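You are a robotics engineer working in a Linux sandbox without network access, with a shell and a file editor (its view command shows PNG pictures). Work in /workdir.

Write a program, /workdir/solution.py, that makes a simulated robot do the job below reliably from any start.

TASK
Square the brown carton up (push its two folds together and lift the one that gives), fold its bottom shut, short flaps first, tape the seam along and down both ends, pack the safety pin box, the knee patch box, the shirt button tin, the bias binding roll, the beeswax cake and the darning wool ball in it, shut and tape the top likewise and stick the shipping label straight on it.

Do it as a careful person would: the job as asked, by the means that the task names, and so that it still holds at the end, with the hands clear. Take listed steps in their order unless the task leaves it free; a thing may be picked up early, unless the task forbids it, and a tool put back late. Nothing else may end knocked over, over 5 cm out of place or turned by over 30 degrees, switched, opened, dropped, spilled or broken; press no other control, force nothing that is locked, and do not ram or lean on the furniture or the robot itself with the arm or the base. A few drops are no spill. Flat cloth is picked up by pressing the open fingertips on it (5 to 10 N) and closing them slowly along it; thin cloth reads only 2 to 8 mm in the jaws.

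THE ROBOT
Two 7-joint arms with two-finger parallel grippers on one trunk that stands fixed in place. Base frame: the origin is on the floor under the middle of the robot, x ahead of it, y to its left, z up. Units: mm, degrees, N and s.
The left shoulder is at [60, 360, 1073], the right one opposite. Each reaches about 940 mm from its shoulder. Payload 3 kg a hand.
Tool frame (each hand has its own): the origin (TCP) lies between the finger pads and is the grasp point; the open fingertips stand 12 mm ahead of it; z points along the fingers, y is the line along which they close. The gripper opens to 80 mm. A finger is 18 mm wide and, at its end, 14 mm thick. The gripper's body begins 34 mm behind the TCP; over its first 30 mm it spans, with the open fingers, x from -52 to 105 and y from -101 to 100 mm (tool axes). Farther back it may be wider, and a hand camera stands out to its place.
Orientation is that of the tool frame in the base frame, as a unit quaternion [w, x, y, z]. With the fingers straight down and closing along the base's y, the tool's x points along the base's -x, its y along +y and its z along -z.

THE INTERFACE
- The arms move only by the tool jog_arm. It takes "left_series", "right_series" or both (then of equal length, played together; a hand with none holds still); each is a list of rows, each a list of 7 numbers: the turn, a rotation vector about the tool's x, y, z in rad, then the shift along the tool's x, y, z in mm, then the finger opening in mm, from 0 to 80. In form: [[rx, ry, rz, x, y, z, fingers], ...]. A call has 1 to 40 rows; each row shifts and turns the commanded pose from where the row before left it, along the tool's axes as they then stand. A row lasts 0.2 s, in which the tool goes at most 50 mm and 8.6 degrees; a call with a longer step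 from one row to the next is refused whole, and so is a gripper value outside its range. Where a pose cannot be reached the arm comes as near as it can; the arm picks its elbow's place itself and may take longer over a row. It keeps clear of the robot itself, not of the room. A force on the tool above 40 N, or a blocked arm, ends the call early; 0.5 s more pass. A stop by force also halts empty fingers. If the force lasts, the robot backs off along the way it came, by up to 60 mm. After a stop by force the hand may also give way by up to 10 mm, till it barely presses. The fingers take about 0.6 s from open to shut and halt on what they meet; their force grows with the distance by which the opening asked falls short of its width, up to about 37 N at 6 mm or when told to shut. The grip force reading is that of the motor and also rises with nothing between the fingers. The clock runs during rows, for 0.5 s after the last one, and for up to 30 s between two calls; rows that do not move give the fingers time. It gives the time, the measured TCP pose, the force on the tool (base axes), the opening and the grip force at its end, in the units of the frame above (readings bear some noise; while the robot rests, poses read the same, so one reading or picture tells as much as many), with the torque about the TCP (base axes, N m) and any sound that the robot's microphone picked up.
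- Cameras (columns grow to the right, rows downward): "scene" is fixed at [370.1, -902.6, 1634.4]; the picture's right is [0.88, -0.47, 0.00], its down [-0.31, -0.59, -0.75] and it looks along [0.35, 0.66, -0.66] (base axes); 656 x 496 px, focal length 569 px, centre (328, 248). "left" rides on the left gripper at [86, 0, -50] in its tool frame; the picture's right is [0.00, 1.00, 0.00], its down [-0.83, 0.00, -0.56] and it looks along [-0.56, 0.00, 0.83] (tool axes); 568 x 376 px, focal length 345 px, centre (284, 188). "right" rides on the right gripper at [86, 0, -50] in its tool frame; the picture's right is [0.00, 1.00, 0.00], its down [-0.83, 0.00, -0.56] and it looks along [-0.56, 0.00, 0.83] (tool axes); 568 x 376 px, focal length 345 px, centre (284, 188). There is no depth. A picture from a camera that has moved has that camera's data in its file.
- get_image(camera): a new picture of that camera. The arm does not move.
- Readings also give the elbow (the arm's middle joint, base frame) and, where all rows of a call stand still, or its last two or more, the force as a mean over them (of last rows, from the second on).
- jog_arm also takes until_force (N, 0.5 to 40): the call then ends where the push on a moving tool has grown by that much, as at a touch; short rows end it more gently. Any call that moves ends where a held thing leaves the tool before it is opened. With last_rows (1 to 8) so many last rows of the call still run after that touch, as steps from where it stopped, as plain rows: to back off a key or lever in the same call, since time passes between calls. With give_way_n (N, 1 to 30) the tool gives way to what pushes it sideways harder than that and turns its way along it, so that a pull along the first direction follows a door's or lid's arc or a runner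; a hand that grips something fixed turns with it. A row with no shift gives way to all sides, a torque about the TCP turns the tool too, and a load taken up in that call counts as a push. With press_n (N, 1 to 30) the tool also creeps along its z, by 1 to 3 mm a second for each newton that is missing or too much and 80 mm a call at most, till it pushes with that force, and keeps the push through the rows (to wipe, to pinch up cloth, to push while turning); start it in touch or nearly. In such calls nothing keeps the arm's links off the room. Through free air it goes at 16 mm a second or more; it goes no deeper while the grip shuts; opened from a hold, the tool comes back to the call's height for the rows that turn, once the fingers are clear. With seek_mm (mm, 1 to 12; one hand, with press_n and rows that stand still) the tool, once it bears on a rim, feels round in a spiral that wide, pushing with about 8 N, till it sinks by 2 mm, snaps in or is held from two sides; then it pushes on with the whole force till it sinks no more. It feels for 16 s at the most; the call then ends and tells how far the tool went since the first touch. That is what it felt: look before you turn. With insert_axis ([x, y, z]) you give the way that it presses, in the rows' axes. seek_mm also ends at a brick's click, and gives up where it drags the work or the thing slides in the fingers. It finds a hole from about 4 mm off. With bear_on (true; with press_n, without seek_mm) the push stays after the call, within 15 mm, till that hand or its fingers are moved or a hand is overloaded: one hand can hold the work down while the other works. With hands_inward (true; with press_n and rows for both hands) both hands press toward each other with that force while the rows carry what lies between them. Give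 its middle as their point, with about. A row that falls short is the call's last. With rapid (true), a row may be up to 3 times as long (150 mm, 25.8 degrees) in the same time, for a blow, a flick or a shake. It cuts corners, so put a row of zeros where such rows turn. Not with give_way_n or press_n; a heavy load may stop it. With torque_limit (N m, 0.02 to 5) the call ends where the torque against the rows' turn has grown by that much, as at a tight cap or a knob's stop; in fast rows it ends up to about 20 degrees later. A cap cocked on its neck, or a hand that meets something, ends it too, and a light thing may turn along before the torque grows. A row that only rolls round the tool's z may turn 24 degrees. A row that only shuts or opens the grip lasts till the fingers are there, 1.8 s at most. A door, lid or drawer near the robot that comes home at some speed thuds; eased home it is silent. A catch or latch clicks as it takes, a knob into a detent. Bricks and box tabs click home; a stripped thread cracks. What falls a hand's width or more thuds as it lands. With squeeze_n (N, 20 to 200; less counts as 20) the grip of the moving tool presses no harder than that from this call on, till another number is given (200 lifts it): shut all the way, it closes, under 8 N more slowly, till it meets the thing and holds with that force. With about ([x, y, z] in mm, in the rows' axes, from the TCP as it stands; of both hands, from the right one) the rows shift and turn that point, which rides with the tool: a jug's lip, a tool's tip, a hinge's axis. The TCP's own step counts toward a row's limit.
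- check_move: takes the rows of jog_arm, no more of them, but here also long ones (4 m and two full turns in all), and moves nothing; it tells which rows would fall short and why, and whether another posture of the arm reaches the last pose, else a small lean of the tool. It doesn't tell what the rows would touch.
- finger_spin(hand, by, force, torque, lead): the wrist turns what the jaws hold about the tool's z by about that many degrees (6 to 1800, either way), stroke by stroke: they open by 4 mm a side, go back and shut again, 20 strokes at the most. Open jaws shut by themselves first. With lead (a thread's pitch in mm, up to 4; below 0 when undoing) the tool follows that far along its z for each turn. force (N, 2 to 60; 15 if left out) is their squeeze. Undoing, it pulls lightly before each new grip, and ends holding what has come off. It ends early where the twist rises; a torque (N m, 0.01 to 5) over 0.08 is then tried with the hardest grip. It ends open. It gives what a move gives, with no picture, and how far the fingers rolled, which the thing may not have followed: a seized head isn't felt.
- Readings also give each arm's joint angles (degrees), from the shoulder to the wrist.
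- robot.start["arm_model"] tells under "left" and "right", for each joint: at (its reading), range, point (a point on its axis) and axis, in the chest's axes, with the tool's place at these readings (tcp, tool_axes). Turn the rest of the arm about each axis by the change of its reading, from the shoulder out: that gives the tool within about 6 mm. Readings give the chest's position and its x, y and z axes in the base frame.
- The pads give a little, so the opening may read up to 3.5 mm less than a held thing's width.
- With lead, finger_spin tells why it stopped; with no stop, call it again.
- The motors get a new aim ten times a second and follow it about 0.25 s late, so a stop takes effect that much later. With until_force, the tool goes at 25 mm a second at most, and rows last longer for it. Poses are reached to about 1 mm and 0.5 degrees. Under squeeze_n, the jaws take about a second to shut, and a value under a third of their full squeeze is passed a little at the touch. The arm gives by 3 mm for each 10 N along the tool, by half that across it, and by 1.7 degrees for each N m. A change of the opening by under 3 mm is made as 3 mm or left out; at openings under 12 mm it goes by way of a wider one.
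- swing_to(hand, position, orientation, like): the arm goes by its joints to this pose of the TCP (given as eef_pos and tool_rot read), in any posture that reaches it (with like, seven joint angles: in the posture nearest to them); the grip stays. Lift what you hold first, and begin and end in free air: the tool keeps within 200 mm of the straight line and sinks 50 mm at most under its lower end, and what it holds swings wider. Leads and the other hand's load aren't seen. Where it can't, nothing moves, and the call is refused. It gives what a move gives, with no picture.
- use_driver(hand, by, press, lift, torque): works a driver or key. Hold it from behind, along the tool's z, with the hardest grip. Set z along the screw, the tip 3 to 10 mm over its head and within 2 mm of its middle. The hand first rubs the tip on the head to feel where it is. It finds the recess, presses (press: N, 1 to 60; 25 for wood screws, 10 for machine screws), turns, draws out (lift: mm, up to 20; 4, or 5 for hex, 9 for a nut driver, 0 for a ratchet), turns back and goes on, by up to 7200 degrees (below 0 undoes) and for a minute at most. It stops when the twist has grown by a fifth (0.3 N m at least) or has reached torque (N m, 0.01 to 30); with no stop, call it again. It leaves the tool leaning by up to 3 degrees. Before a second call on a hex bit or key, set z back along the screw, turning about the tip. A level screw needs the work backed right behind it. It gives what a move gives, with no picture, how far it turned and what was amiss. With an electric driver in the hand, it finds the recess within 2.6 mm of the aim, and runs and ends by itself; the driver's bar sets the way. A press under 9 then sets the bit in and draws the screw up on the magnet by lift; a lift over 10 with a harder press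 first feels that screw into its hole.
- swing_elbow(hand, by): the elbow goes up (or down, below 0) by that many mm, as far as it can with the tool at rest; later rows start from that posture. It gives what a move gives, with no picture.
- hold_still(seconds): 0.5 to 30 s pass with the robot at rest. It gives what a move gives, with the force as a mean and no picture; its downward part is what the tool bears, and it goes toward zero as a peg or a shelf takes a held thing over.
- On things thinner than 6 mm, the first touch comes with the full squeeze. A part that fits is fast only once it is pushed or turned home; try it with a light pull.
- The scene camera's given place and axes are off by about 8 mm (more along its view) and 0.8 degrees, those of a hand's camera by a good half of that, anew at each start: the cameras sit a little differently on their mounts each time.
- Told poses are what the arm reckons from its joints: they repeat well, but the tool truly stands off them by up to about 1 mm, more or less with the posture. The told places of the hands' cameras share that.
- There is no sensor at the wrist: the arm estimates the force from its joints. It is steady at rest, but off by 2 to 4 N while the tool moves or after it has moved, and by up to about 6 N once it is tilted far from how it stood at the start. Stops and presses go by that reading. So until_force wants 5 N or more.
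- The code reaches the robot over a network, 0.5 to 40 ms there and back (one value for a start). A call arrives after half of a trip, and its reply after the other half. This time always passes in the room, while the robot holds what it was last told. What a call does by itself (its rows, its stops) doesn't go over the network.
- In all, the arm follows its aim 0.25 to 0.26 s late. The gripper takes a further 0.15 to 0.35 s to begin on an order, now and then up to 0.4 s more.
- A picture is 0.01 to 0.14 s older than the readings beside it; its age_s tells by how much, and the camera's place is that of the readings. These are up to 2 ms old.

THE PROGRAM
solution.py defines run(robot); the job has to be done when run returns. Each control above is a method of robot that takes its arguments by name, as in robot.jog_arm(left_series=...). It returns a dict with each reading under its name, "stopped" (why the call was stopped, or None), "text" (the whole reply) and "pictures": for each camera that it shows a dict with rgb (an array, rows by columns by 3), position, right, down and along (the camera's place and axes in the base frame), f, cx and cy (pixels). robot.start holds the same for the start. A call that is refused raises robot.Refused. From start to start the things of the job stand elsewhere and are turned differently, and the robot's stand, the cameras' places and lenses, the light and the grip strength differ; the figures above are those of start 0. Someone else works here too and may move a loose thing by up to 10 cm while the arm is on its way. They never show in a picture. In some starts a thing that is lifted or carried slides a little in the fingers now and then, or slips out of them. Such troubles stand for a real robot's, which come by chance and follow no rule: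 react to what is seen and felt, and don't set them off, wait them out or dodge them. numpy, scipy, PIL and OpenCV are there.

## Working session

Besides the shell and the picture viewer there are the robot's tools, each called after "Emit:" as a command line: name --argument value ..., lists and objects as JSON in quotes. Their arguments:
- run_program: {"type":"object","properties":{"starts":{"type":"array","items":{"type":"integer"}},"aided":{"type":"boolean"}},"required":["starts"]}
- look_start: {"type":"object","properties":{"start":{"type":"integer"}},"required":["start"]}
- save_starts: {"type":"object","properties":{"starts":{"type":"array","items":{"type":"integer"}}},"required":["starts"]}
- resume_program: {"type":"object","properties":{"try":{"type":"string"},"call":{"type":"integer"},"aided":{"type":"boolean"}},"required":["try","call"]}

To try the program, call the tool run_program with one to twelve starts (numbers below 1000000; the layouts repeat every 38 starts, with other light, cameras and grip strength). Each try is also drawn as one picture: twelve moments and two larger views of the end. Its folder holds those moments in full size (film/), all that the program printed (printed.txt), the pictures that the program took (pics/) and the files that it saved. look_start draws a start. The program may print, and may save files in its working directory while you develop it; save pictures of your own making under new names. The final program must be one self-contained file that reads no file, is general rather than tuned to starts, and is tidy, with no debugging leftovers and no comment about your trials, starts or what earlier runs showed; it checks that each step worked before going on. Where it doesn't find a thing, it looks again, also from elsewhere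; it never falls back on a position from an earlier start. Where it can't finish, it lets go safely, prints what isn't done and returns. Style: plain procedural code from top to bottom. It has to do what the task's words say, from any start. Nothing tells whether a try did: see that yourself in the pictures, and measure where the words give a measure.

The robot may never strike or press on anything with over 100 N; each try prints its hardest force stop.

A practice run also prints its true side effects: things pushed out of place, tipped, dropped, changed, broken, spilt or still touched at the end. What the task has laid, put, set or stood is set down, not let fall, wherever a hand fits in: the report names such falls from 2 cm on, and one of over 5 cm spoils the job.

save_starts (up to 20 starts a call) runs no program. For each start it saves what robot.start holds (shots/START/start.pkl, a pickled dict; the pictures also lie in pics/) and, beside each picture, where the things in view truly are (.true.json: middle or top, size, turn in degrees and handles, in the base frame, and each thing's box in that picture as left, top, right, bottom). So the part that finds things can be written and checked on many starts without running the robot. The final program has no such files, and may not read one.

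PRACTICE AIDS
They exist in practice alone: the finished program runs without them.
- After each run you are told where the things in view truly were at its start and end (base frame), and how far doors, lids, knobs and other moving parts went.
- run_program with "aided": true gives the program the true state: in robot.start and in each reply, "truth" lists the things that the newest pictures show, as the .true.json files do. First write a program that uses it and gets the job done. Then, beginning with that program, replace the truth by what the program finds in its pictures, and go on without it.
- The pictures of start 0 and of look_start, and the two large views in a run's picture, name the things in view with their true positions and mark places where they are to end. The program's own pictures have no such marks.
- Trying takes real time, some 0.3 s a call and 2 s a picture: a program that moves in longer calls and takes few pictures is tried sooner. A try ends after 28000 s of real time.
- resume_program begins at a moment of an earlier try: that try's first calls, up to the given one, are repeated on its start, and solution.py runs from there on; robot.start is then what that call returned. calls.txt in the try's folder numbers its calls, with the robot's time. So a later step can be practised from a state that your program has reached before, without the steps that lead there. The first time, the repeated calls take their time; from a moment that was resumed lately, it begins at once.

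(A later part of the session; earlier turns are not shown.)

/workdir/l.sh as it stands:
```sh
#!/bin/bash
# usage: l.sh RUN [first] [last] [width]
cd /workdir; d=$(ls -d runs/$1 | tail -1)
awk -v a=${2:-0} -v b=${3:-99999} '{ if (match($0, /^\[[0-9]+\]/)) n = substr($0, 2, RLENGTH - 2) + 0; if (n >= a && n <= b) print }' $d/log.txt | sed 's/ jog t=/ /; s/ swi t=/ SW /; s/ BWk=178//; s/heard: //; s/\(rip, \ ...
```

Emit:
run_program --starts '[0,2,3,5,9,16,11,22,24,31,33,17]' --aided true

```text
start 0: the program ran to its end; ended at 745 s after 358 calls; force stops 0; side effects: kit gun is still touched; picture: runs/083_start0/film.png
truly, at the start (base frame, mm): brown carton middle [670.0, -89.0, 882.0], turned -70.0 degrees; safety pin box middle [651.0, 142.0, 896.0], turned 4.0 degrees; brown carton inside top [633.0, -102.0, 958.0], turned -70.0 degrees; knee patch box middle [743.0, 141.0, 898.0], turned -4.0 degrees; shirt button tin middle [835.0, 140.0, 897.0], turned 4.0 degrees; bias binding roll middle [652.0, 234.0, 899.0], turned -4.0 degrees; beeswax cake middle [744.0, 233.0, 896.0], turned 4.0 degrees; darning wool ball middle [836.0, 232.0, 901.0], turned -4.0 degrees; shipping label middle [648.0, -592.0, 955.0], turned -83.0 degrees; order tray middle [743.0, 187.0, 887.0], turned 0.0 degrees; brown carton back bottom flap middle [641.0, -259.0, 891.0], turned to 0.0 degrees (shut 90.0, open 0.0); brown carton right bottom flap middle [657.0, -290.0, 884.0], turned to -0.0 degrees (shut 90.0, open 0.0); brown carton front bottom flap middle [591.0, -117.0, 882.0], turned to 0.0 degrees (shut 90.0, open 0.0); brown carton left bottom flap middle [583.0, -83.0, 888.0], turned to 0.0 degrees (shut 90.0, open 0.0); brown carton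 back wall middle [720.0, -230.0, 891.0], turned to 178.0 degrees (shut 90.0, open 0.0); brown carton right wall middle [732.0, -264.0, 884.0], turned to 2.0 degrees (shut 90.0, open 0.0)
truly, at the end (base frame, mm): brown carton middle [692.0, -57.0, 927.0], turned -87.0 degrees; shipping label middle [648.0, -592.0, 955.0], turned -83.0 degrees; teal tape gun middle [605.0, 175.0, 1180.0], turned -87.0 degrees; gummed tape dispenser lever middle [755.0, 672.0, 1066.0], turned to -0.0 degrees (shut 0.0, open 65.0); rubber stamp middle [720.0, 510.0, 919.0], turned -90.0 degrees; repair ticket middle [620.0, 510.0, 881.0], turned -90.0 degrees; ink pad middle [900.0, 510.0, 888.0], turned -90.0 degrees; order tray middle [743.0, 189.0, 887.0], turned 0.0 degrees; brown carton back top flap middle [576.0, -62.0, 973.0], turned to 90.3 degrees (shut 90.0, open 0.0); brown carton front top flap middle [654.0, -59.0, 973.0], turned to 90.3 degrees (shut 90.0, open 0.0); gummed tape roll middle [850.0, 750.0, 989.0], turned -90.0 degrees; brown carton back wall middle [538.0, -64.0, 927.0], turned to 90.0 degrees (shut 90.0, open 0.0); brown carton right top flap middle [618.0, -134.0, 969.0], turned to 90.0 degrees (shut 90.0, open 0.0); repair ticket middle [1030.0, 510.0, 881.0], turned -90.0 degrees
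truly, parts that move: brown carton back bottom flap turns from 90 (shut) to 0 (open) degrees: 0 at the start, -12.2 to 90.3 on the way, 90 at the end; brown carton right bottom flap turns from 90 (shut) to 0 (open) degrees: -0 at the start, -0 to 90 on the way, 89.7 at the end; brown carton front bottom flap turns from 90 (shut) to 0 (open) degrees: 0 at the start, -6.5 to 90.3 on the way, 90 at the end; brown carton left bottom flap turns from 90 (shut) to 0 (open) degrees: 0 at the start, 0 to 90 on the way, 89.7 at the end; brown carton back wall turns from 90 (shut) to 0 (open) degrees: 178 at the start, 89.6 to 178 on the way, 90 at the end; brown carton right wall turns from 90 (shut) to 0 (open) degrees: 2 at the start, 2 to 90.4 on the way, 90 at the end; brown carton left wall turns from 90 (shut) to 0 (open) degrees: 2 at the start, 2 to 90.4 on the way, 90 at the end; gummed tape dispenser lever turns from 0 (shut) to 65 (open) degrees: -0 at the start, -0 to -0 on the way, -0 at the end
TROUBLE in taping the top the tape was not cut

start 2: the program ran to its end; ended at 864 s after 403 calls; force stops 0; side effects: none; picture: runs/083_start2/film.png
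truly, at the start (base frame, mm): brown carton middle [535.0, -10.0, 882.0], turned -90.0 degrees; safety pin box middle [464.0, 275.0, 896.0], turned -13.0 degrees; brown carton inside top [495.0, -10.0, 958.0], turned -90.0 degrees; knee patch box middle [552.0, 248.0, 898.0], turned -21.0 degrees; shirt button tin middle [640.0, 221.0, 897.0], turned -13.0 degrees; bias binding roll middle [490.0, 363.0, 899.0], turned -21.0 degrees; beeswax cake middle [578.0, 336.0, 896.0], turned -13.0 degrees; darning wool ball middle [666.0, 309.0, 901.0], turned -21.0 degrees; shipping label middle [484.0, -510.0, 955.0], turned -90.0 degrees; order tray middle [565.0, 292.0, 887.0], turned -17.0 degrees; rubber stamp middle [570.0, 560.0, 919.0], turned -90.0 degrees; repair ticket middle [470.0, 560.0, 881.0], turned -90.0 degrees; brown carton back wall middle [535.0, -160.0, 891.0], turned to 178.0 degrees (shut 90.0, open 0.0); brown carton back bottom flap middle [451.0, -160.0, 891.0], turned to 0.0 degrees (shut 90.0, open 0.0); brown carton left wall middle [535.0, 25.0, 888.0], turned to 2.0 degrees (shut 90.0, open 0.0); brown carton front bottom flap middle [451.0, -10.0, 882.0], turned to 0.0 degrees (shut 90.0, open 0.0)
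truly, at the end (base frame, mm): brown carton middle [669.0, -8.0, 927.0], turned -83.0 degrees; shipping label middle [594.0, -20.0, 975.0], turned 7.0 degrees; label feeder middle [510.0, -510.0, 917.0], turned -90.0 degrees; teal tape gun middle [560.0, -369.0, 909.0], turned -1.0 degrees; repair ticket middle [470.0, 560.0, 881.0], turned -90.0 degrees; rubber stamp middle [570.0, 560.0, 919.0], turned -90.0 degrees; order tray middle [565.0, 292.0, 887.0], turned -17.0 degrees
truly, parts that move: brown carton back wall turns from 90 (shut) to 0 (open) degrees: 178 at the start, 89.6 to 178 on the way, 90 at the end; brown carton back bottom flap turns from 90 (shut) to 0 (open) degrees: 0 at the start, -11.7 to 90.3 on the way, 90 at the end; brown carton left wall turns from 90 (shut) to 0 (open) degrees: 2 at the start, 2 to 90.5 on the way, 90 at the end; brown carton front bottom flap turns from 90 (shut) to 0 (open) degrees: 0 at the start, -6.9 to 90.3 on the way, 90 at the end; brown carton left bottom flap turns from 90 (shut) to 0 (open) degrees: 0 at the start, 0 to 90 on the way, 89.7 at the end; brown carton right wall turns from 90 (shut) to 0 (open) degrees: 2 at the start, 2 to 90.5 on the way, 90 at the end; brown carton back top flap turns from 90 (shut) to 0 (open) degrees: 0 at the start, -109.8 to 90.3 on the way, 90.3 at the end; brown carton right bottom flap turns from 90 (shut) to 0 (open) degrees: -0 at the start, -0 to 90 on the way, 89.7 at the end
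ALL DONE

start 3: the program ran to its end; ended at 252 s after 128 calls; force stops 0; side effects: kit gun is still touched; picture: runs/083_start3/film.png
truly, at the start (base frame, mm): brown carton middle [714.0, 76.0, 882.0], turned -80.0 degrees; safety pin box middle [862.0, 448.0, 896.0], turned -157.0 degrees; brown carton inside top [675.0, 69.0, 958.0], turned -80.0 degrees; knee patch box middle [774.0, 418.0, 898.0], turned -165.0 degrees; shirt button tin middle [687.0, 389.0, 897.0], turned -157.0 degrees; bias binding roll middle [891.0, 361.0, 899.0], turned -165.0 degrees; beeswax cake middle [804.0, 331.0, 896.0], turned -157.0 degrees; darning wool ball middle [717.0, 302.0, 901.0], turned -165.0 degrees; shipping label middle [722.0, -508.0, 955.0], turned -102.0 degrees; brown carton back bottom flap middle [657.0, -87.0, 891.0], turned to 0.0 degrees (shut 90.0, open 0.0); brown carton back wall middle [740.0, -72.0, 891.0], turned to 178.0 degrees (shut 90.0, open 0.0); brown carton front bottom flap middle [631.0, 61.0, 882.0], turned to 0.0 degrees (shut 90.0, open 0.0); brown carton left bottom flap middle [629.0, 96.0, 888.0], turned to 0.0 degrees (shut 90.0, open 0.0); brown carton left wall middle [707.0, 110.0, 888.0], turned to 2.0 degrees (shut 90.0, open 0.0); brown carton back top flap middle [822.0, -57.0, 891.0], turned to 0.0 degrees (shut 90.0, open 0.0); teal tape gun middle [751.0, -334.0, 909.0], turned -5.0 degrees
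truly, at the end (base frame, mm): brown carton middle [589.0, -33.0, 1001.0], turned -81.0 degrees; safety pin box middle [862.0, 448.0, 896.0], turned -157.0 degrees; brown carton inside top [664.0, -21.0, 1041.0], turned -81.0 degrees; knee patch box middle [774.0, 418.0, 898.0], turned -165.0 degrees; bias binding roll middle [891.0, 361.0, 899.0], turned -165.0 degrees; beeswax cake middle [804.0, 331.0, 896.0], turned -157.0 degrees; darning wool ball middle [717.0, 302.0, 901.0], turned -165.0 degrees; shipping label middle [722.0, -508.0, 955.0], turned -102.0 degrees; teal tape gun middle [624.0, 213.0, 1253.0], turned -80.0 degrees; brown carton front bottom flap middle [626.0, -27.0, 1047.0], turned to 90.3 degrees (shut 90.0, open 0.0); brown carton back bottom flap middle [702.0, -14.0, 1047.0], turned to 90.3 degrees (shut 90.0, open 0.0); order tray middle [789.0, 375.0, 887.0], turned -161.0 degrees; rubber stamp middle [770.0, 610.0, 919.0], turned -90.0 degrees; brown carton left top flap middle [646.0, 91.0, 922.0], turned to -1.3 degrees (shut 90.0, open 0.0); brown carton back wall middle [740.0, -7.0, 1001.0], turned to 89.8 degrees (shut 90.0, open 0.0)
truly, parts that move: brown carton back bottom flap turns from 90 (shut) to 0 (open) degrees: 0 at the start, -11.6 to 90.3 on the way, 90.3 at the end; brown carton back wall turns from 90 (shut) to 0 (open) degrees: 178 at the start, 89.6 to 178 on the way, 89.8 at the end; brown carton front bottom flap turns from 90 (shut) to 0 (open) degrees: 0 at the start, -6.8 to 90.3 on the way, 90.3 at the end; brown carton left bottom flap turns from 90 (shut) to 0 (open) degrees: 0 at the start, 0 to 90 on the way, 90 at the end; brown carton left wall turns from 90 (shut) to 0 (open) degrees: 2 at the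 start, 2 to 90.4 on the way, 90.2 at the end; brown carton back top flap turns from 90 (shut) to 0 (open) degrees: 0 at the start, 0 to 0 on the way, 0 at the end; brown carton right wall turns from 90 (shut) to 0 (open) degrees: 2 at the start, 2 to 90.4 on the way, 90.2 at the end; brown carton right bottom flap turns from 90 (shut) to 0 (open) degrees: -0 at the start, -0 to 90 on the way, 90 at the end
TROUBLE in taping the bottom the tape was not cut

start 5: the program ran to its end; ended at 219 s after 117 calls; force stops 0; side effects: kit gun on the floor; kit box back bottom is still touched; kit box front bottom is still touched; picture: runs/083_start5/film.png
truly, at the start (base frame, mm): brown carton middle [625.0, -128.0, 882.0], turned -106.0 degrees; safety pin box middle [805.0, 156.0, 896.0], turned 136.0 degrees; brown carton inside top [587.0, -117.0, 958.0], turned -106.0 degrees; knee patch box middle [744.0, 225.0, 898.0], turned 128.0 degrees; shirt button tin middle [683.0, 294.0, 897.0], turned 136.0 degrees; bias binding roll middle [736.0, 95.0, 899.0], turned 128.0 degrees; beeswax cake middle [675.0, 164.0, 896.0], turned 136.0 degrees; darning wool ball middle [614.0, 233.0, 901.0], turned 128.0 degrees; shipping label middle [574.0, -632.0, 955.0], turned -103.0 degrees; brown carton back bottom flap middle [503.0, -248.0, 891.0], turned to 0.0 degrees (shut 90.0, open 0.0); brown carton back wall middle [583.0, -272.0, 891.0], turned to 178.0 degrees (shut 90.0, open 0.0); brown carton right bottom flap middle [496.0, -283.0, 884.0], turned to -0.0 degrees (shut 90.0, open 0.0); brown carton front bottom flap middle [545.0, -104.0, 882.0], turned to 0.0 degrees (shut 90.0, open 0.0); brown carton right wall middle [573.0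, -306.0, 884.0], turned to 2.0 degrees (shut 90.0, open 0.0); brown carton left bottom flap middle [559.0, -72.0, 888.0], turned to 0.0 degrees (shut 90.0, open 0.0); brown carton left wall middle [635.0, -94.0, 888.0], turned to 2.0 degrees (shut 90.0, open 0.0)
truly, at the end (base frame, mm): brown carton middle [517.0, -81.0, 1001.0], turned -85.0 degrees; safety pin box middle [805.0, 156.0, 896.0], turned 136.0 degrees; brown carton inside top [594.0, -74.0, 1041.0], turned -85.0 degrees; darning wool ball middle [614.0, 233.0, 901.0], turned 128.0 degrees; shipping label middle [574.0, -632.0, 955.0], turned -103.0 degrees; brown carton left bottom flap middle [587.0, 0.0, 1043.0], turned to 90.0 degrees (shut 90.0, open 0.0); brown carton left wall middle [583.0, 38.0, 1001.0], turned to 90.2 degrees (shut 90.0, open 0.0); brown carton back bottom flap middle [632.0, -70.0, 1047.0], turned to 90.0 degrees (shut 90.0, open 0.0); brown carton front bottom flap middle [555.0, -78.0, 1047.0], turned to 90.3 degrees (shut 90.0, open 0.0); brown carton back wall middle [670.0, -66.0, 1001.0], turned to 89.8 degrees (shut 90.0, open 0.0); brown carton left top flap middle [583.0, 38.0, 922.0], turned to -1.3 degrees (shut 90.0, open 0.0); brown carton right bottom flap middle [600.0, -147.0, 1043.0], turned to 90.0 degrees (shut 90.0, open 0.0); brown carton front top flap middle [519.0, -81.0, 918.0], turned to 2.1 degrees (shut 90.0, open 0.0); brown carton right wall middle [604.0, -185.0, 1001.0], turned to 90.2 degrees (shut 90.0, open 0.0); brown carton right top flap middle [604.0, -184.0, 922.0], turned to 1.2 degrees (shut 90.0, open 0.0); order tray middle [709.0, 195.0, 887.0], turned 132.0 degrees
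truly, parts that move: brown carton back bottom flap turns from 90 (shut) to 0 (open) degrees: 0 at the start, -11.5 to 90.3 on the way, 90 at the end; brown carton back wall turns from 90 (shut) to 0 (open) degrees: 178 at the start, 89.5 to 178 on the way, 89.8 at the end; brown carton right bottom flap turns from 90 (shut) to 0 (open) degrees: -0 at the start, -0 to 90 on the way, 90 at the end; brown carton front bottom flap turns from 90 (shut) to 0 (open) degrees: 0 at the start, -6.9 to 90.3 on the way, 90.3 at the end; brown carton right wall turns from 90 (shut) to 0 (open) degrees: 2 at the start, 2 to 90.5 on the way, 90.2 at the end; brown carton left bottom flap turns from 90 (shut) to 0 (open) degrees: 0 at the start, 0 to 90 on the way, 90 at the end; brown carton left wall turns from 90 (shut) to 0 (open) degrees: 2 at the start, 2 to 90.5 on the way, 90.2 at the end; gummed tape dispenser lever turns from 0 (shut) to 65 (open) degrees: -0 at the start, -0 to -0 on the way, -0 at the end
TROUBLE in taping the bottom the arm found no way to a pose

start 9: the program ran to its end; ended at 962 s after 453 calls; force stops 0; side effects: none; picture: runs/083_start9/film.png
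truly, at the start (base frame, mm): brown carton middle [550.0, -35.0, 882.0], turned 30.0 degrees; safety pin box middle [528.0, 239.0, 896.0], turned 10.0 degrees; brown carton inside top [569.0, -69.0, 958.0], turned 30.0 degrees; knee patch box middle [620.0, 249.0, 898.0], turned 2.0 degrees; shirt button tin middle [711.0, 258.0, 897.0], turned 10.0 degrees; bias binding roll middle [518.0, 330.0, 899.0], turned 2.0 degrees; beeswax cake middle [610.0, 340.0, 896.0], turned 10.0 degrees; darning wool ball middle [701.0, 350.0, 901.0], turned 2.0 degrees; shipping label middle [506.0, -598.0, 955.0], turned -120.0 degrees; brown carton left bottom flap middle [559.0, -122.0, 888.0], turned to 0.0 degrees (shut 90.0, open 0.0); brown carton front bottom flap middle [591.0, -108.0, 882.0], turned to 0.0 degrees (shut 90.0, open 0.0); brown carton left wall middle [519.0, -52.0, 888.0], turned to 2.0 degrees (shut 90.0, open 0.0); order tray middle [615.0, 294.0, 887.0], turned 6.0 degrees; teal tape gun middle [546.0, -435.0, 909.0], turned -3.0 degrees; brown carton back bottom flap middle [721.0, -33.0, 891.0], turned to 0.0 degrees (shut 90.0, open 0.0); rubber stamp middle [570.0, 510.0, 919.0], turned -90.0 degrees
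truly, at the end (base frame, mm): brown carton middle [671.0, -4.0, 927.0], turned -83.0 degrees; shipping label middle [505.0, -598.0, 955.0], turned -119.0 degrees; label feeder middle [529.0, -611.0, 917.0], turned -120.0 degrees; teal tape gun middle [547.0, -436.0, 909.0], turned -5.0 degrees; gummed tape dispenser lever middle [605.0, 672.0, 1066.0], turned to -0.0 degrees (shut 0.0, open 65.0); button packet middle [460.0, -770.0, 883.0], turned -90.0 degrees; repair ticket middle [470.0, 510.0, 881.0], turned -90.0 degrees; rubber stamp middle [570.0, 510.0, 919.0], turned -90.0 degrees; order tray middle [614.0, 291.0, 887.0], turned 5.0 degrees
truly, parts that move: brown carton left bottom flap turns from 90 (shut) to 0 (open) degrees: 0 at the start, 0 to 90 on the way, 89.7 at the end; brown carton front bottom flap turns from 90 (shut) to 0 (open) degrees: 0 at the start, -7.2 to 90.3 on the way, 90 at the end; brown carton left wall turns from 90 (shut) to 0 (open) degrees: 2 at the start, 2 to 90.5 on the way, 90.1 at the end; brown carton back bottom flap turns from 90 (shut) to 0 (open) degrees: 0 at the start, -10.2 to 90.3 on the way, 90 at the end; brown carton left top flap turns from 90 (shut) to 0 (open) degrees: 0 at the start, -47.3 to 90 on the way, 90 at the end; brown carton back wall turns from 90 (shut) to 0 (open) degrees: 178 at the start, 89.5 to 178 on the way, 89.9 at the end; brown carton front top flap turns from 90 (shut) to 0 (open) degrees: 0 at the start, -108.3 to 90.3 on the way, 90.3 at the end; brown carton back top flap turns from 90 (shut) to 0 (open) degrees: 0 at the start, -109.9 to 90.3 on the way, 90.3 at the end
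Once more: the fingers did not get the label.
Once more: the fingers did not get the label.
Once more: the fingers did not get the label.
Once more: the fingers did not get the label.
Once more: the fingers did not get the label.
TROUBLE in labelling the fingers keep missing

start 16: the program ran to its end; ended at 864 s after 417 calls; force stops 0; side effects: kit label is still touched; picture: runs/083_start16/film.png
truly, at the start (base frame, mm): brown carton middle [604.0, -55.0, 882.0], turned -28.0 degrees; safety pin box middle [560.0, 278.0, 896.0], turned -18.0 degrees; brown carton inside top [586.0, -90.0, 958.0], turned -28.0 degrees; knee patch box middle [645.0, 244.0, 898.0], turned -26.0 degrees; shirt button tin middle [731.0, 210.0, 897.0], turned -18.0 degrees; bias binding roll middle [594.0, 364.0, 899.0], turned -26.0 degrees; beeswax cake middle [680.0, 329.0, 896.0], turned -18.0 degrees; darning wool ball middle [765.0, 295.0, 901.0], turned -26.0 degrees; shipping label middle [585.0, -606.0, 955.0], turned -65.0 degrees; order tray middle [662.0, 287.0, 887.0], turned -22.0 degrees; brown carton left bottom flap middle [536.0, -109.0, 888.0], turned to 0.0 degrees (shut 90.0, open 0.0); rubber stamp middle [620.0, 510.0, 919.0], turned -90.0 degrees; brown carton front bottom flap middle [565.0, -129.0, 882.0], turned to 0.0 degrees (shut 90.0, open 0.0); repair ticket middle [520.0, 510.0, 881.0], turned -90.0 degrees; brown carton left wall middle [573.0, -39.0, 888.0], turned to 2.0 degrees (shut 90.0, open 0.0); gummed tape dispenser lever middle [655.0, 672.0, 1066.0], turned to -0.0 degrees (shut 0.0, open 65.0)
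truly, at the end (base frame, mm): brown carton middle [670.0, -12.0, 927.0], turned -84.0 degrees; shipping label middle [586.0, -606.0, 959.0], turned -65.0 degrees; label feeder middle [609.0, -595.0, 917.0], turned -65.0 degrees; teal tape gun middle [592.0, -422.0, 909.0], turned -1.0 degrees; bag sealer cord middle [757.0, -904.0, 887.0]; repair ticket middle [520.0, 510.0, 881.0], turned -90.0 degrees; bag sealer plug middle [893.0, -770.0, 965.0], turned -90.0 degrees; gummed tape dispenser lever middle [655.0, 672.0, 1066.0], turned to -0.0 degrees (shut 0.0, open 65.0); rubber stamp middle [620.0, 510.0, 919.0], turned -90.0 degrees; order tray middle [663.0, 287.0, 887.0], turned -22.0 degrees
truly, parts that move: brown carton left bottom flap turns from 90 (shut) to 0 (open) degrees: 0 at the start, 0 to 90 on the way, 89.7 at the end; brown carton front bottom flap turns from 90 (shut) to 0 (open) degrees: 0 at the start, -7 to 90.3 on the way, 90 at the end; brown carton left wall turns from 90 (shut) to 0 (open) degrees: 2 at the start, 2 to 90.4 on the way, 90 at the end; gummed tape dispenser lever turns from 0 (shut) to 65 (open) degrees: -0 at the start, -0 to -0 on the way, -0 at the end; brown carton back bottom flap turns from 90 (shut) to 0 (open) degrees: 0 at the start, -11.3 to 90.3 on the way, 90 at the end; brown carton back wall turns from 90 (shut) to 0 (open) degrees: 178 at the start, 89.6 to 178 on the way, 90 at the end; brown carton left top flap turns from 90 (shut) to 0 (open) degrees: 0 at the start, -47.5 to 90 on the way, 90 at the end; brown carton back top flap turns from 90 (shut) to 0 (open) degrees: 0 at the start, -109.4 to 90.3 on the way, 90.3 at the end
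Once more: the fingers did not get the label.
Once more: the fingers did not get the label.
Once more: the fingers did not get the label.
TROUBLE in labelling a pose was out of reach

start 11: the program ran to its end; ended at 851 s after 404 calls; force stops 0; side effects: none; picture: runs/083_start11/film.png
truly, at the start (base frame, mm): brown carton middle [731.0, 75.0, 882.0], turned -90.0 degrees; safety pin box middle [616.0, 341.0, 896.0], turned 13.0 degrees; brown carton inside top [691.0, 75.0, 958.0], turned -90.0 degrees; knee patch box middle [707.0, 355.0, 898.0], turned 5.0 degrees; shirt button tin middle [798.0, 370.0, 897.0], turned 13.0 degrees; bias binding roll middle [601.0, 431.0, 899.0], turned 5.0 degrees; beeswax cake middle [692.0, 446.0, 896.0], turned 13.0 degrees; darning wool ball middle [783.0, 461.0, 901.0], turned 5.0 degrees; shipping label middle [604.0, -435.0, 955.0], turned -89.0 degrees; brown carton back bottom flap middle [647.0, -75.0, 891.0], turned to 0.0 degrees (shut 90.0, open 0.0); brown carton back wall middle [731.0, -75.0, 891.0], turned to 178.0 degrees (shut 90.0, open 0.0); teal tape gun middle [701.0, -276.0, 909.0], turned -1.0 degrees; brown carton front bottom flap middle [647.0, 75.0, 882.0], turned to 0.0 degrees (shut 90.0, open 0.0); brown carton back top flap middle [815.0, -75.0, 891.0], turned to 0.0 degrees (shut 90.0, open 0.0); brown carton left bottom flap middle [651.0, 110.0, 888.0], turned to 0.0 degrees (shut 90.0, open 0.0); order tray middle [700.0, 401.0, 887.0], turned 9.0 degrees
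truly, at the end (base frame, mm): brown carton middle [684.0, 52.0, 927.0], turned -79.0 degrees; shipping label middle [608.0, 35.0, 975.0], turned 11.0 degrees; label feeder middle [630.0, -434.0, 917.0], turned -89.0 degrees; button packet middle [610.0, -620.0, 883.0], turned -90.0 degrees; order tray middle [700.0, 400.0, 887.0], turned 9.0 degrees; brown carton left wall middle [587.0, 146.0, 927.0], turned to 89.8 degrees (shut 90.0, open 0.0); brown carton left top flap middle [595.0, 109.0, 969.0], turned to 90.0 degrees (shut 90.0, open 0.0)
truly, parts that move: brown carton back bottom flap turns from 90 (shut) to 0 (open) degrees: 0 at the start, -12.5 to 90.3 on the way, 90 at the end; brown carton back wall turns from 90 (shut) to 0 (open) degrees: 178 at the start, 89.6 to 178 on the way, 90.2 at the end; brown carton front bottom flap turns from 90 (shut) to 0 (open) degrees: 0 at the start, -6.6 to 90.3 on the way, 90 at the end; brown carton back top flap turns from 90 (shut) to 0 (open) degrees: 0 at the start, -109.3 to 90.3 on the way, 90.3 at the end; brown carton left bottom flap turns from 90 (shut) to 0 (open) degrees: 0 at the start, 0 to 90 on the way, 89.7 at the end; brown carton left wall turns from 90 (shut) to 0 (open) degrees: 2 at the start, 2 to 90.4 on the way, 89.8 at the end; brown carton right wall turns from 90 (shut) to 0 (open) degrees: 2 at the start, 2 to 90.4 on the way, 89.8 at the end; brown carton right bottom flap turns from 90 (shut) to 0 (open) degrees: -0 at the start, -0 to 90 on the way, 89.7 at the end
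ALL DONE

start 22: the program ran to its end; ended at 838 s after 402 calls; force stops 0; side effects: kit label is still touched; kit label does not stay where it was left; picture: runs/083_start22/film.png
truly, at the start (base frame, mm): safety pin box middle [742.0, 305.0, 896.0], turned -138.0 degrees; brown carton inside top [552.0, -90.0, 958.0], turned -98.0 degrees; knee patch box middle [669.0, 248.0, 898.0], turned -146.0 degrees; shirt button tin middle [596.0, 192.0, 897.0], turned -138.0 degrees; bias binding roll middle [798.0, 232.0, 899.0], turned -146.0 degrees; beeswax cake middle [725.0, 176.0, 896.0], turned -138.0 degrees; darning wool ball middle [652.0, 119.0, 901.0], turned -146.0 degrees; shipping label middle [510.0, -637.0, 955.0], turned -111.0 degrees; rubber stamp middle [620.0, 460.0, 919.0], turned -90.0 degrees; order tray middle [697.0, 212.0, 887.0], turned -142.0 degrees; repair ticket middle [520.0, 460.0, 881.0], turned -90.0 degrees; brown carton back wall middle [572.0, -244.0, 891.0], turned to 178.0 degrees (shut 90.0, open 0.0); brown carton back top flap middle [655.0, -255.0, 891.0], turned to 0.0 degrees (shut 90.0, open 0.0); brown carton back bottom flap middle [489.0, -233.0, 891.0], turned to 0.0 degrees (shut 90.0, open 0.0); ink pad middle [800.0, 460.0, 888.0], turned -90.0 degrees; teal tape gun middle [621.0, -479.0, 909.0], turned 4.0 degrees
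truly, at the end (base frame, mm): brown carton middle [671.0, -94.0, 927.0], turned -91.0 degrees; shipping label middle [489.0, -225.0, 1162.0], turned 50.0 degrees; brown carton right top flap middle [594.0, -167.0, 969.0], turned to 90.0 degrees (shut 90.0, open 0.0); brown carton left top flap middle [595.0, -19.0, 969.0], turned to 90.0 degrees (shut 90.0, open 0.0); brown carton back top flap middle [556.0, -92.0, 973.0], turned to 90.3 degrees (shut 90.0, open 0.0); brown carton right wall middle [593.0, -205.0, 927.0], turned to 90.0 degrees (shut 90.0, open 0.0); brown carton left wall middle [595.0, 19.0, 927.0], turned to 90.0 degrees (shut 90.0, open 0.0); brown carton back wall middle [518.0, -92.0, 927.0], turned to 90.0 degrees (shut 90.0, open 0.0); brown carton front top flap middle [633.0, -94.0, 973.0], turned to 90.3 degrees (shut 90.0, open 0.0); teal tape gun middle [619.0, -480.0, 909.0], turned 3.0 degrees; order tray middle [703.0, 204.0, 887.0], turned -142.0 degrees
truly, parts that move: brown carton back wall turns from 90 (shut) to 0 (open) degrees: 178 at the start, 89.6 to 178 on the way, 90 at the end; brown carton back top flap turns from 90 (shut) to 0 (open) degrees: 0 at the start, -110.2 to 90.3 on the way, 90.3 at the end; brown carton back bottom flap turns from 90 (shut) to 0 (open) degrees: 0 at the start, -11.1 to 90.3 on the way, 90 at the end; brown carton front top flap turns from 90 (shut) to 0 (open) degrees: 0 at the start, -109.5 to 90.3 on the way, 90.3 at the end; brown carton front bottom flap turns from 90 (shut) to 0 (open) degrees: 0 at the start, -6.7 to 90.3 on the way, 90 at the end; brown carton left wall turns from 90 (shut) to 0 (open) degrees: 2 at the start, 2 to 90.4 on the way, 90 at the end; brown carton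 left top flap turns from 90 (shut) to 0 (open) degrees: 0 at the start, -47.4 to 90 on the way, 90 at the end; brown carton left bottom flap turns from 90 (shut) to 0 (open) degrees: 0 at the start, 0 to 90 on the way, 89.7 at the end
TROUBLE in labelling the label is not on the carton

start 24: the program ran to its end; ended at 76 s after 41 calls; force stops 1, the hardest at 43 N; side effects: none; picture: runs/083_start24/film.png
truly, at the start (base frame, mm): brown carton middle [680.0, 0.0, 882.0], turned -74.0 degrees; safety pin box middle [827.0, 334.0, 896.0], turned 158.0 degrees; brown carton inside top [642.0, -11.0, 958.0], turned -74.0 degrees; knee patch box middle [744.0, 374.0, 898.0], turned 150.0 degrees; shirt button tin middle [661.0, 414.0, 897.0], turned 158.0 degrees; bias binding roll middle [787.0, 251.0, 899.0], turned 150.0 degrees; beeswax cake middle [704.0, 291.0, 896.0], turned 158.0 degrees; darning wool ball middle [621.0, 331.0, 901.0], turned 150.0 degrees; shipping label middle [670.0, -535.0, 955.0], turned -91.0 degrees; brown carton back bottom flap middle [641.0, -168.0, 891.0], turned to 0.0 degrees (shut 90.0, open 0.0); brown carton right bottom flap middle [654.0, -200.0, 884.0], turned to -0.0 degrees (shut 90.0, open 0.0); order tray middle [724.0, 332.0, 887.0], turned 154.0 degrees; brown carton front bottom flap middle [599.0, -23.0, 882.0], turned to 0.0 degrees (shut 90.0, open 0.0); brown carton back wall middle [721.0, -145.0, 891.0], turned to 178.0 degrees (shut 90.0, open 0.0); brown carton left bottom flap middle [593.0, 11.0, 888.0], turned to 0.0 degrees (shut 90.0, open 0.0); brown carton right wall middle [731.0, -179.0, 884.0], turned to 2.0 degrees (shut 90.0, open 0.0)
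truly, at the end (base frame, mm): brown carton middle [696.0, -45.0, 882.0], turned -75.0 degrees; safety pin box middle [827.0, 334.0, 896.0], turned 158.0 degrees; brown carton inside top [657.0, -56.0, 959.0], turned -75.0 degrees; knee patch box middle [744.0, 374.0, 898.0], turned 150.0 degrees; shipping label middle [670.0, -535.0, 955.0], turned -91.0 degrees; brown carton left wall middle [686.0, -11.0, 888.0], turned to 2.0 degrees (shut 90.0, open 0.0); brown carton left top flap middle [763.0, 10.0, 888.0], turned to 0.2 degrees (shut 90.0, open 0.0); brown carton left bottom flap middle [609.0, -32.0, 888.0], turned to 0.2 degrees (shut 90.0, open 0.0); brown carton right wall middle [745.0, -223.0, 884.0], turned to 2.0 degrees (shut 90.0, open 0.0); teal tape gun middle [717.0, -382.0, 909.0], turned 3.0 degrees; brown carton front top flap middle [776.0, -23.0, 882.0], turned to -0.0 degrees (shut 90.0, open 0.0); brown carton front bottom flap middle [615.0, -67.0, 882.0], turned to -0.0 degrees (shut 90.0, open 0.0); brown carton back wall middle [736.0, -189.0, 891.0], turned to 178.0 degrees (shut 90.0, open 0.0); brown carton right top flap middle [822.0, -202.0, 884.0], turned to 0.1 degrees (shut 90.0, open 0.0); brown carton right bottom flap middle [668.0, -245.0, 884.0], turned to 0.1 degrees (shut 90.0, open 0.0); brown carton back top flap middle [816.0, -167.0, 891.0], turned to 0.3 degrees (shut 90.0, open 0.0)
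truly, parts that move: brown carton back bottom flap turns from 90 (shut) to 0 (open) degrees: 0 at the start, 0 to 0.3 on the way, 0.3 at the end; brown carton right bottom flap turns from 90 (shut) to 0 (open) degrees: -0 at the start, -0 to 0.1 on the way, 0.1 at the end; brown carton front bottom flap turns from 90 (shut) to 0 (open) degrees: 0 at the start, -0.1 to 0 on the way, -0 at the end; brown carton back wall turns from 90 (shut) to 0 (open) degrees: 178 at the start, 177.9 to 178 on the way, 178 at the end; brown carton left bottom flap turns from 90 (shut) to 0 (open) degrees: 0 at the start, 0 to 0.2 on the way, 0.2 at the end; brown carton right wall turns from 90 (shut) to 0 (open) degrees: 2 at the start, 2 to 2.2 on the way, 2 at the end; brown carton left wall turns from 90 (shut) to 0 (open) degrees: 2 at the start, 2 to 2.2 on the way, 2 at the end; brown carton back top flap turns from 90 (shut) to 0 (open) degrees: 0 at the start, 0 to 0.3 on the way, 0.3 at the end
TROUBLE in squaring the carton up a move was stopped: stopped in row 15 (left hand): the force on the tool passed its limit at 43 N (the readings are from after the stop); the commanded pose is now the measured one

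start 31: the program ran to its end; ended at 712 s after 344 calls; force stops 0; side effects: kit box back top is still touched; kit box front top is still touched; kit gun is still touched; picture: runs/083_start31/film.png
truly, at the start (base frame, mm): brown carton middle [635.0, -110.0, 882.0], turned -90.0 degrees; safety pin box middle [677.0, 275.0, 896.0], turned -89.0 degrees; brown carton inside top [595.0, -110.0, 958.0], turned -90.0 degrees; knee patch box middle [671.0, 183.0, 898.0], turned -97.0 degrees; shirt button tin middle [666.0, 91.0, 897.0], turned -89.0 degrees; bias binding roll middle [768.0, 269.0, 899.0], turned -97.0 degrees; beeswax cake middle [763.0, 177.0, 896.0], turned -89.0 degrees; darning wool ball middle [757.0, 85.0, 901.0], turned -97.0 degrees; shipping label middle [584.0, -610.0, 955.0], turned -90.0 degrees; order tray middle [717.0, 180.0, 887.0], turned -93.0 degrees; brown carton back wall middle [635.0, -260.0, 891.0], turned to 178.0 degrees (shut 90.0, open 0.0); brown carton right wall middle [635.0, -295.0, 884.0], turned to 2.0 degrees (shut 90.0, open 0.0); brown carton back bottom flap middle [551.0, -260.0, 891.0], turned to 0.0 degrees (shut 90.0, open 0.0); brown carton back top flap middle [719.0, -260.0, 891.0], turned to 0.0 degrees (shut 90.0, open 0.0); brown carton right bottom flap middle [555.0, -295.0, 884.0], turned to -0.0 degrees (shut 90.0, open 0.0); brown carton right top flap middle [715.0, -295.0, 884.0], turned to -0.0 degrees (shut 90.0, open 0.0)
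truly, at the end (base frame, mm): brown carton middle [673.0, -102.0, 927.0], turned -91.0 degrees; shipping label middle [584.0, -610.0, 955.0], turned -90.0 degrees; brown carton left top flap middle [597.0, -27.0, 969.0], turned to 90.0 degrees (shut 90.0, open 0.0); brown carton left wall middle [597.0, 12.0, 927.0], turned to 90.0 degrees (shut 90.0, open 0.0); teal tape gun middle [595.0, -240.0, 1134.0], turned -90.0 degrees; brown carton front top flap middle [634.0, -101.0, 973.0], turned to 90.3 degrees (shut 90.0, open 0.0); brown carton back top flap middle [557.0, -100.0, 973.0], turned to 90.3 degrees (shut 90.0, open 0.0); brown carton back wall middle [519.0, -99.0, 927.0], turned to 90.0 degrees (shut 90.0, open 0.0); brown carton right top flap middle [595.0, -174.0, 969.0], turned to 90.0 degrees (shut 90.0, open 0.0); brown carton right wall middle [594.0, -212.0, 927.0], turned to 90.0 degrees (shut 90.0, open 0.0); order tray middle [717.0, 180.0, 887.0], turned -93.0 degrees; packing table top center drawer middle [691.0, -200.0, 677.0], slid to 0.0 (shut 0.0, open 288.0)
truly, parts that move: brown carton back wall turns from 90 (shut) to 0 (open) degrees: 178 at the start, 89.6 to 178 on the way, 90 at the end; brown carton right wall turns from 90 (shut) to 0 (open) degrees: 2 at the start, 2 to 90.4 on the way, 90 at the end; brown carton back bottom flap turns from 90 (shut) to 0 (open) degrees: 0 at the start, -10.2 to 90.3 on the way, 90 at the end; brown carton back top flap turns from 90 (shut) to 0 (open) degrees: 0 at the start, -109.4 to 90.3 on the way, 90.3 at the end; brown carton right bottom flap turns from 90 (shut) to 0 (open) degrees: -0 at the start, -0 to 90 on the way, 89.7 at the end; brown carton right top flap turns from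 90 (shut) to 0 (open) degrees: -0 at the start, -47 to 90 on the way, 90 at the end; brown carton front bottom flap turns from 90 (shut) to 0 (open) degrees: 0 at the start, -7.3 to 90.3 on the way, 90 at the end; brown carton left top flap turns from 90 (shut) to 0 (open) degrees: 0 at the start, -47.3 to 90 on the way, 90 at the end
TROUBLE in taping the top the tape did not take on the right wall

start 33: the program ran to its end; ended at 878 s after 411 calls; force stops 0; side effects: none; picture: runs/083_start33/film.png
truly, at the start (base frame, mm): safety pin box middle [515.0, 321.0, 896.0], turned 15.0 degrees; brown carton inside top [530.0, -51.0, 958.0], turned -19.0 degrees; knee patch box middle [606.0, 338.0, 898.0], turned 7.0 degrees; shirt button tin middle [696.0, 355.0, 897.0], turned 15.0 degrees; bias binding roll middle [498.0, 411.0, 899.0], turned 7.0 degrees; beeswax cake middle [589.0, 429.0, 896.0], turned 15.0 degrees; darning wool ball middle [679.0, 446.0, 901.0], turned 7.0 degrees; shipping label middle [462.0, -503.0, 955.0], turned -103.0 degrees; order tray middle [597.0, 383.0, 887.0], turned 11.0 degrees; brown carton left bottom flap middle [484.0, -78.0, 888.0], turned to 0.0 degrees (shut 90.0, open 0.0); brown carton front bottom flap middle [516.0, -93.0, 882.0], turned to 0.0 degrees (shut 90.0, open 0.0); brown carton back bottom flap middle [658.0, -140.0, 891.0], turned to 0.0 degrees (shut 90.0, open 0.0); brown carton left wall middle [510.0, -2.0, 888.0], turned to 2.0 degrees (shut 90.0, open 0.0); teal tape gun middle [566.0, -326.0, 909.0], turned -9.0 degrees; brown carton right bottom flap middle [693.0, -148.0, 884.0], turned to -0.0 degrees (shut 90.0, open 0.0); brown carton back wall middle [685.0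, -61.0, 891.0], turned to 178.0 degrees (shut 90.0, open 0.0)
truly, at the end (base frame, mm): brown carton middle [671.0, -10.0, 927.0], turned -83.0 degrees; shipping label middle [597.0, -20.0, 975.0], turned 6.0 degrees; label feeder middle [487.0, -509.0, 917.0], turned -103.0 degrees; teal tape gun middle [566.0, -325.0, 909.0], turned -10.0 degrees; order tray middle [597.0, 384.0, 887.0], turned 11.0 degrees; button packet middle [460.0, -670.0, 883.0], turned -90.0 degrees
truly, parts that move: brown carton left bottom flap turns from 90 (shut) to 0 (open) degrees: 0 at the start, 0 to 90 on the way, 89.7 at the end; brown carton front bottom flap turns from 90 (shut) to 0 (open) degrees: 0 at the start, -7 to 90.3 on the way, 90 at the end; brown carton back bottom flap turns from 90 (shut) to 0 (open) degrees: 0 at the start, -11.7 to 90.3 on the way, 90 at the end; brown carton left wall turns from 90 (shut) to 0 (open) degrees: 2 at the start, 2 to 90.5 on the way, 90.1 at the end; brown carton right bottom flap turns from 90 (shut) to 0 (open) degrees: -0 at the start, -0 to 90 on the way, 89.7 at the end; brown carton back wall turns from 90 (shut) to 0 (open) degrees: 178 at the start, 89.5 to 178 on the way, 89.9 at the end; brown carton left top flap turns from 90 (shut) to 0 (open) degrees: 0 at the start, -47.6 to 90 on the way, 90 at the end; brown carton back top flap turns from 90 (shut) to 0 (open) degrees: 0 at the start, -109.9 to 90.3 on the way, 90.3 at the end
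ALL DONE

start 17: the program ran to its end; ended at 231 s after 110 calls; force stops 0; side effects: kit box back bottom is still touched; kit box front bottom is still touched; kit gun is still touched; picture: runs/083_start17/film.png
truly, at the start (base frame, mm): brown carton middle [690.0, -13.0, 882.0], turned -60.0 degrees; safety pin box middle [820.0, 352.0, 896.0], turned -164.0 degrees; brown carton inside top [656.0, -33.0, 958.0], turned -60.0 degrees; knee patch box middle [730.0, 333.0, 898.0], turned -172.0 degrees; shirt button tin middle [640.0, 314.0, 897.0], turned -164.0 degrees; bias binding roll middle [839.0, 262.0, 899.0], turned -172.0 degrees; beeswax cake middle [749.0, 243.0, 896.0], turned -164.0 degrees; darning wool ball middle [659.0, 224.0, 901.0], turned -172.0 degrees; shipping label middle [687.0, -560.0, 955.0], turned -73.0 degrees; brown carton left bottom flap middle [603.0, -23.0, 888.0], turned to 0.0 degrees (shut 90.0, open 0.0); brown carton front bottom flap middle [617.0, -55.0, 882.0], turned to 0.0 degrees (shut 90.0, open 0.0); order tray middle [740.0, 288.0, 887.0], turned -168.0 degrees; brown carton back bottom flap middle [693.0, -184.0, 891.0], turned to 0.0 degrees (shut 90.0, open 0.0); brown carton left wall middle [672.0, 18.0, 888.0], turned to 2.0 degrees (shut 90.0, open 0.0); brown carton back wall middle [765.0, -142.0, 891.0], turned to 178.0 degrees (shut 90.0, open 0.0); repair ticket middle [620.0, 560.0, 881.0], turned -90.0 degrees
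truly, at the end (base frame, mm): brown carton middle [527.0, -26.0, 1001.0], turned -79.0 degrees; safety pin box middle [820.0, 352.0, 896.0], turned -164.0 degrees; knee patch box middle [730.0, 333.0, 898.0], turned -172.0 degrees; shirt button tin middle [640.0, 314.0, 897.0], turned -164.0 degrees; bias binding roll middle [839.0, 262.0, 899.0], turned -172.0 degrees; beeswax cake middle [749.0, 243.0, 896.0], turned -164.0 degrees; darning wool ball middle [659.0, 224.0, 901.0], turned -172.0 degrees; shipping label middle [687.0, -560.0, 955.0], turned -73.0 degrees; brown carton left bottom flap middle [589.0, 61.0, 1044.0], turned to 89.4 degrees (shut 90.0, open 0.0); teal tape gun middle [627.0, -153.0, 1203.0], turned -80.0 degrees; brown carton back bottom flap middle [640.0, -3.0, 1053.0], turned to 82.3 degrees (shut 90.0, open 0.0); brown carton left wall middle [582.0, 99.0, 1001.0], turned to 90.3 degrees (shut 90.0, open 0.0); brown carton front bottom flap middle [564.0, -19.0, 1050.0], turned to 86.1 degrees (shut 90.0, open 0.0); brown carton back wall middle [678.0, 3.0, 1002.0], turned to 89.7 degrees (shut 90.0, open 0.0); brown carton right bottom flap middle [615.0, -84.0, 1044.0], turned to 89.5 degrees (shut 90.0, open 0.0); brown carton left top flap middle [582.0, 99.0, 921.0], turned to -1.3 degrees (shut 90.0, open 0.0)
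truly, parts that move: brown carton left bottom flap turns from 90 (shut) to 0 (open) degrees: 0 at the start, 0 to 89.4 on the way, 89.4 at the end; brown carton front bottom flap turns from 90 (shut) to 0 (open) degrees: 0 at the start, -7.5 to 86.1 on the way, 86.1 at the end; brown carton back bottom flap turns from 90 (shut) to 0 (open) degrees: 0 at the start, -11.7 to 82.3 on the way, 82.3 at the end; brown carton left wall turns from 90 (shut) to 0 (open) degrees: 2 at the start, 2 to 90.6 on the way, 90.3 at the end; brown carton back wall turns from 90 (shut) to 0 (open) degrees: 178 at the start, 89.4 to 178 on the way, 89.7 at the end; brown carton left top flap turns from 90 (shut) to 0 (open) degrees: 0 at the start, -1.4 to 0 on the way, -1.3 at the end; brown carton front top flap turns from 90 (shut) to 0 (open) degrees: 0 at the start, 0 to 1.4 on the way, 1.4 at the end; brown carton right bottom flap turns from 90 (shut) to 0 (open) degrees: -0 at the start, -0 to 89.5 on the way, 89.5 at the end
TROUBLE in taping the bottom the tape did not take on the right wall
```

```bash
cd /workdir; for s in 0 3; do echo "== $s"; ./l.sh "083_start$s" 0 999 170 | grep -E "run_tape|press|TROUBLE" | sed 's/run_tape://; s/|l [^|<]*//' | tail -22; done
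```

```text
== 0
[331] press:1081 700 |r 605,-160,1176.4 F=4.1,-1.5,0.5 g=22.0
[332] press:1081 701 |r 605,-160,1176.4 F=2.3,-2.6,4.9 g=22.0
[333] 1095 703 |r 605,-140,1176.4 F=4.5,-3.9,7.2 g=22.0 <rip>
[334] 1098 706 |r 605,-139,1176.4 F=2.4,-2.2,8.2 g=22.0
[335] 1099 SW 709 |r 605,-139,1176.4 F=4.5,-3.9,6.4 g=22.0 q=-68,8,62,104,-6,51,-4
[336] 1100 716 |r 590,174,1115.0 F=3.4,-3.4,0.4 g=22.0 <rip+ rip>
[337] 1102 718 |r 587,232,1013.8 F=4.3,-3.6,1.1 g=22.0 <rip>
[338] 1104 722 
[339] 1105 724 
[344] 1108 729 |r 586,250,1005.8 F=5.3,1.1,2.0 g=22.0
[345] press:1081 730 |r 584,246,1009.4 F=3.2,5.9,2.0 g=22.3
[346] press:1081 731 |r 584,240,1017.0 F=3.0,11.8,3.0 g=24.8 C[692, -56, 927]/-87/90  <pin [652, -59, 894]/93/0> <patch [581, -62,
[347] press:1081 732 |r 584,240,1016.2 F=4.0,9.1,4.6 g=24.8
[348] press:1081 732 |r 585,240,1015.8 F=4.7,5.4,3.2 g=24.8
[349] press:1081 734 |r 582,234,1021.4 F=3.0,20.0,7.3 g=27.7 C[691, -60, 927]/-87/90  <pin [652, -62, 894]/93/0> <patch [581, -65
[350] press:1081 735 |r 584,234,1020.4 F=3.2,10.8,4.9 g=27.7
[351] press:1081 735 |r 584,235,1019.5 F=2.2,7.8,6.9 g=27.7
[352] press:1081 736 |r 584,235,1019.3 F=3.8,7.5,7.0 g=27.7
[353] 1111 737 |r 586,241,1014.3 F=4.7,-3.0,-4.7 g=22.0 <rip> C[691, -59, 927]/-87/90 
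[354] 1113 741 |r 586,241,1014.9 F=6.7,-3.7,-5.3 g=22.0 C[692, -57, 927]/-87/90  <button [651, -58, 917]/15/0> <beeswax [
[355] 1114 745 |r 588,216,1200.4 F=5.6,-1.4,-7.0 g=22.0
TROUBLE the tape was not cut ['do:1382', 'tape_top:1355', 'tape_seam:1139', '1115']
== 3
[100] press:1081 207 |r 670,-119,1250.6 F=-1.3,-2.0,3.0 g=21.9
[101] 1095 209 |r 667,-99,1250.6 F=-2.3,-3.4,3.7 g=21.9 <rip>
[102] 1098 212 
[103] 1099 SW 215 |r 666,-98,1250.5 F=-1.7,-2.8,4.6 g=21.9 q=-71,9,67,93,-7,62,-3
[104] 1100 222 |r 610,209,1190.1 F=-1.0,-0.6,2.3 g=22.1 <rip+ rip>
[105] 1102 224 |r 600,266,1087.6 F=-2.4,-1.2,-0.5 g=22.1 <rip>
[106] 1104 228 
[107] 1105 229 
[113] 1108 235 |r 595,286,1079.5 F=-3.3,1.8,0.7 g=21.9
[114] press:1081 236 |r 596,280,1083.5 F=-3.3,3.7,1.4 g=22.3
[115] press:1081 237 |r 595,275,1090.4 F=-3.6,10.2,5.3 g=24.6 C[590, -32, 1001]/-80/90 
[116] press:1081 238 |r 595,276,1090.1 F=-3.5,7.2,4.9 g=24.6
[117] press:1081 239 |r 595,276,1090.3 F=-3.3,7.2,4.8 g=24.6
[118] press:1081 240 |r 596,276,1090.3 F=-2.7,5.2,3.9 g=24.6
[119] press:1081 241 |r 595,268,1094.7 F=-5.3,18.6,7.5 g=27.6 C[589, -35, 1001]/-81/90 
[120] press:1081 242 |r 596,268,1093.8 F=-4.1,11.9,5.8 g=27.6
[121] press:1081 242 |r 597,270,1093.5 F=-4.1,7.2,5.5 g=27.6
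[122] press:1081 243 |r 597,270,1093.4 F=-3.9,4.9,5.1 g=27.6
[123] 1111 244 |r 598,278,1089.8 F=-1.9,-1.2,-4.2 g=23.0 <rip> C[589, -34, 1001]/-81/90 
[124] 1113 248 |r 597,278,1089.7 F=-2.4,-1.1,-5.5 g=23.0 C[589, -33, 1001]/-81/90 
[125] 1114 252 |r 602,253,1275.2 F=-1.2,-1.2,-4.9 g=21.9
TROUBLE the tape was not cut ['do:1382', 'tape_bottom:1309', 'tape_seam:1139', '1115']
```

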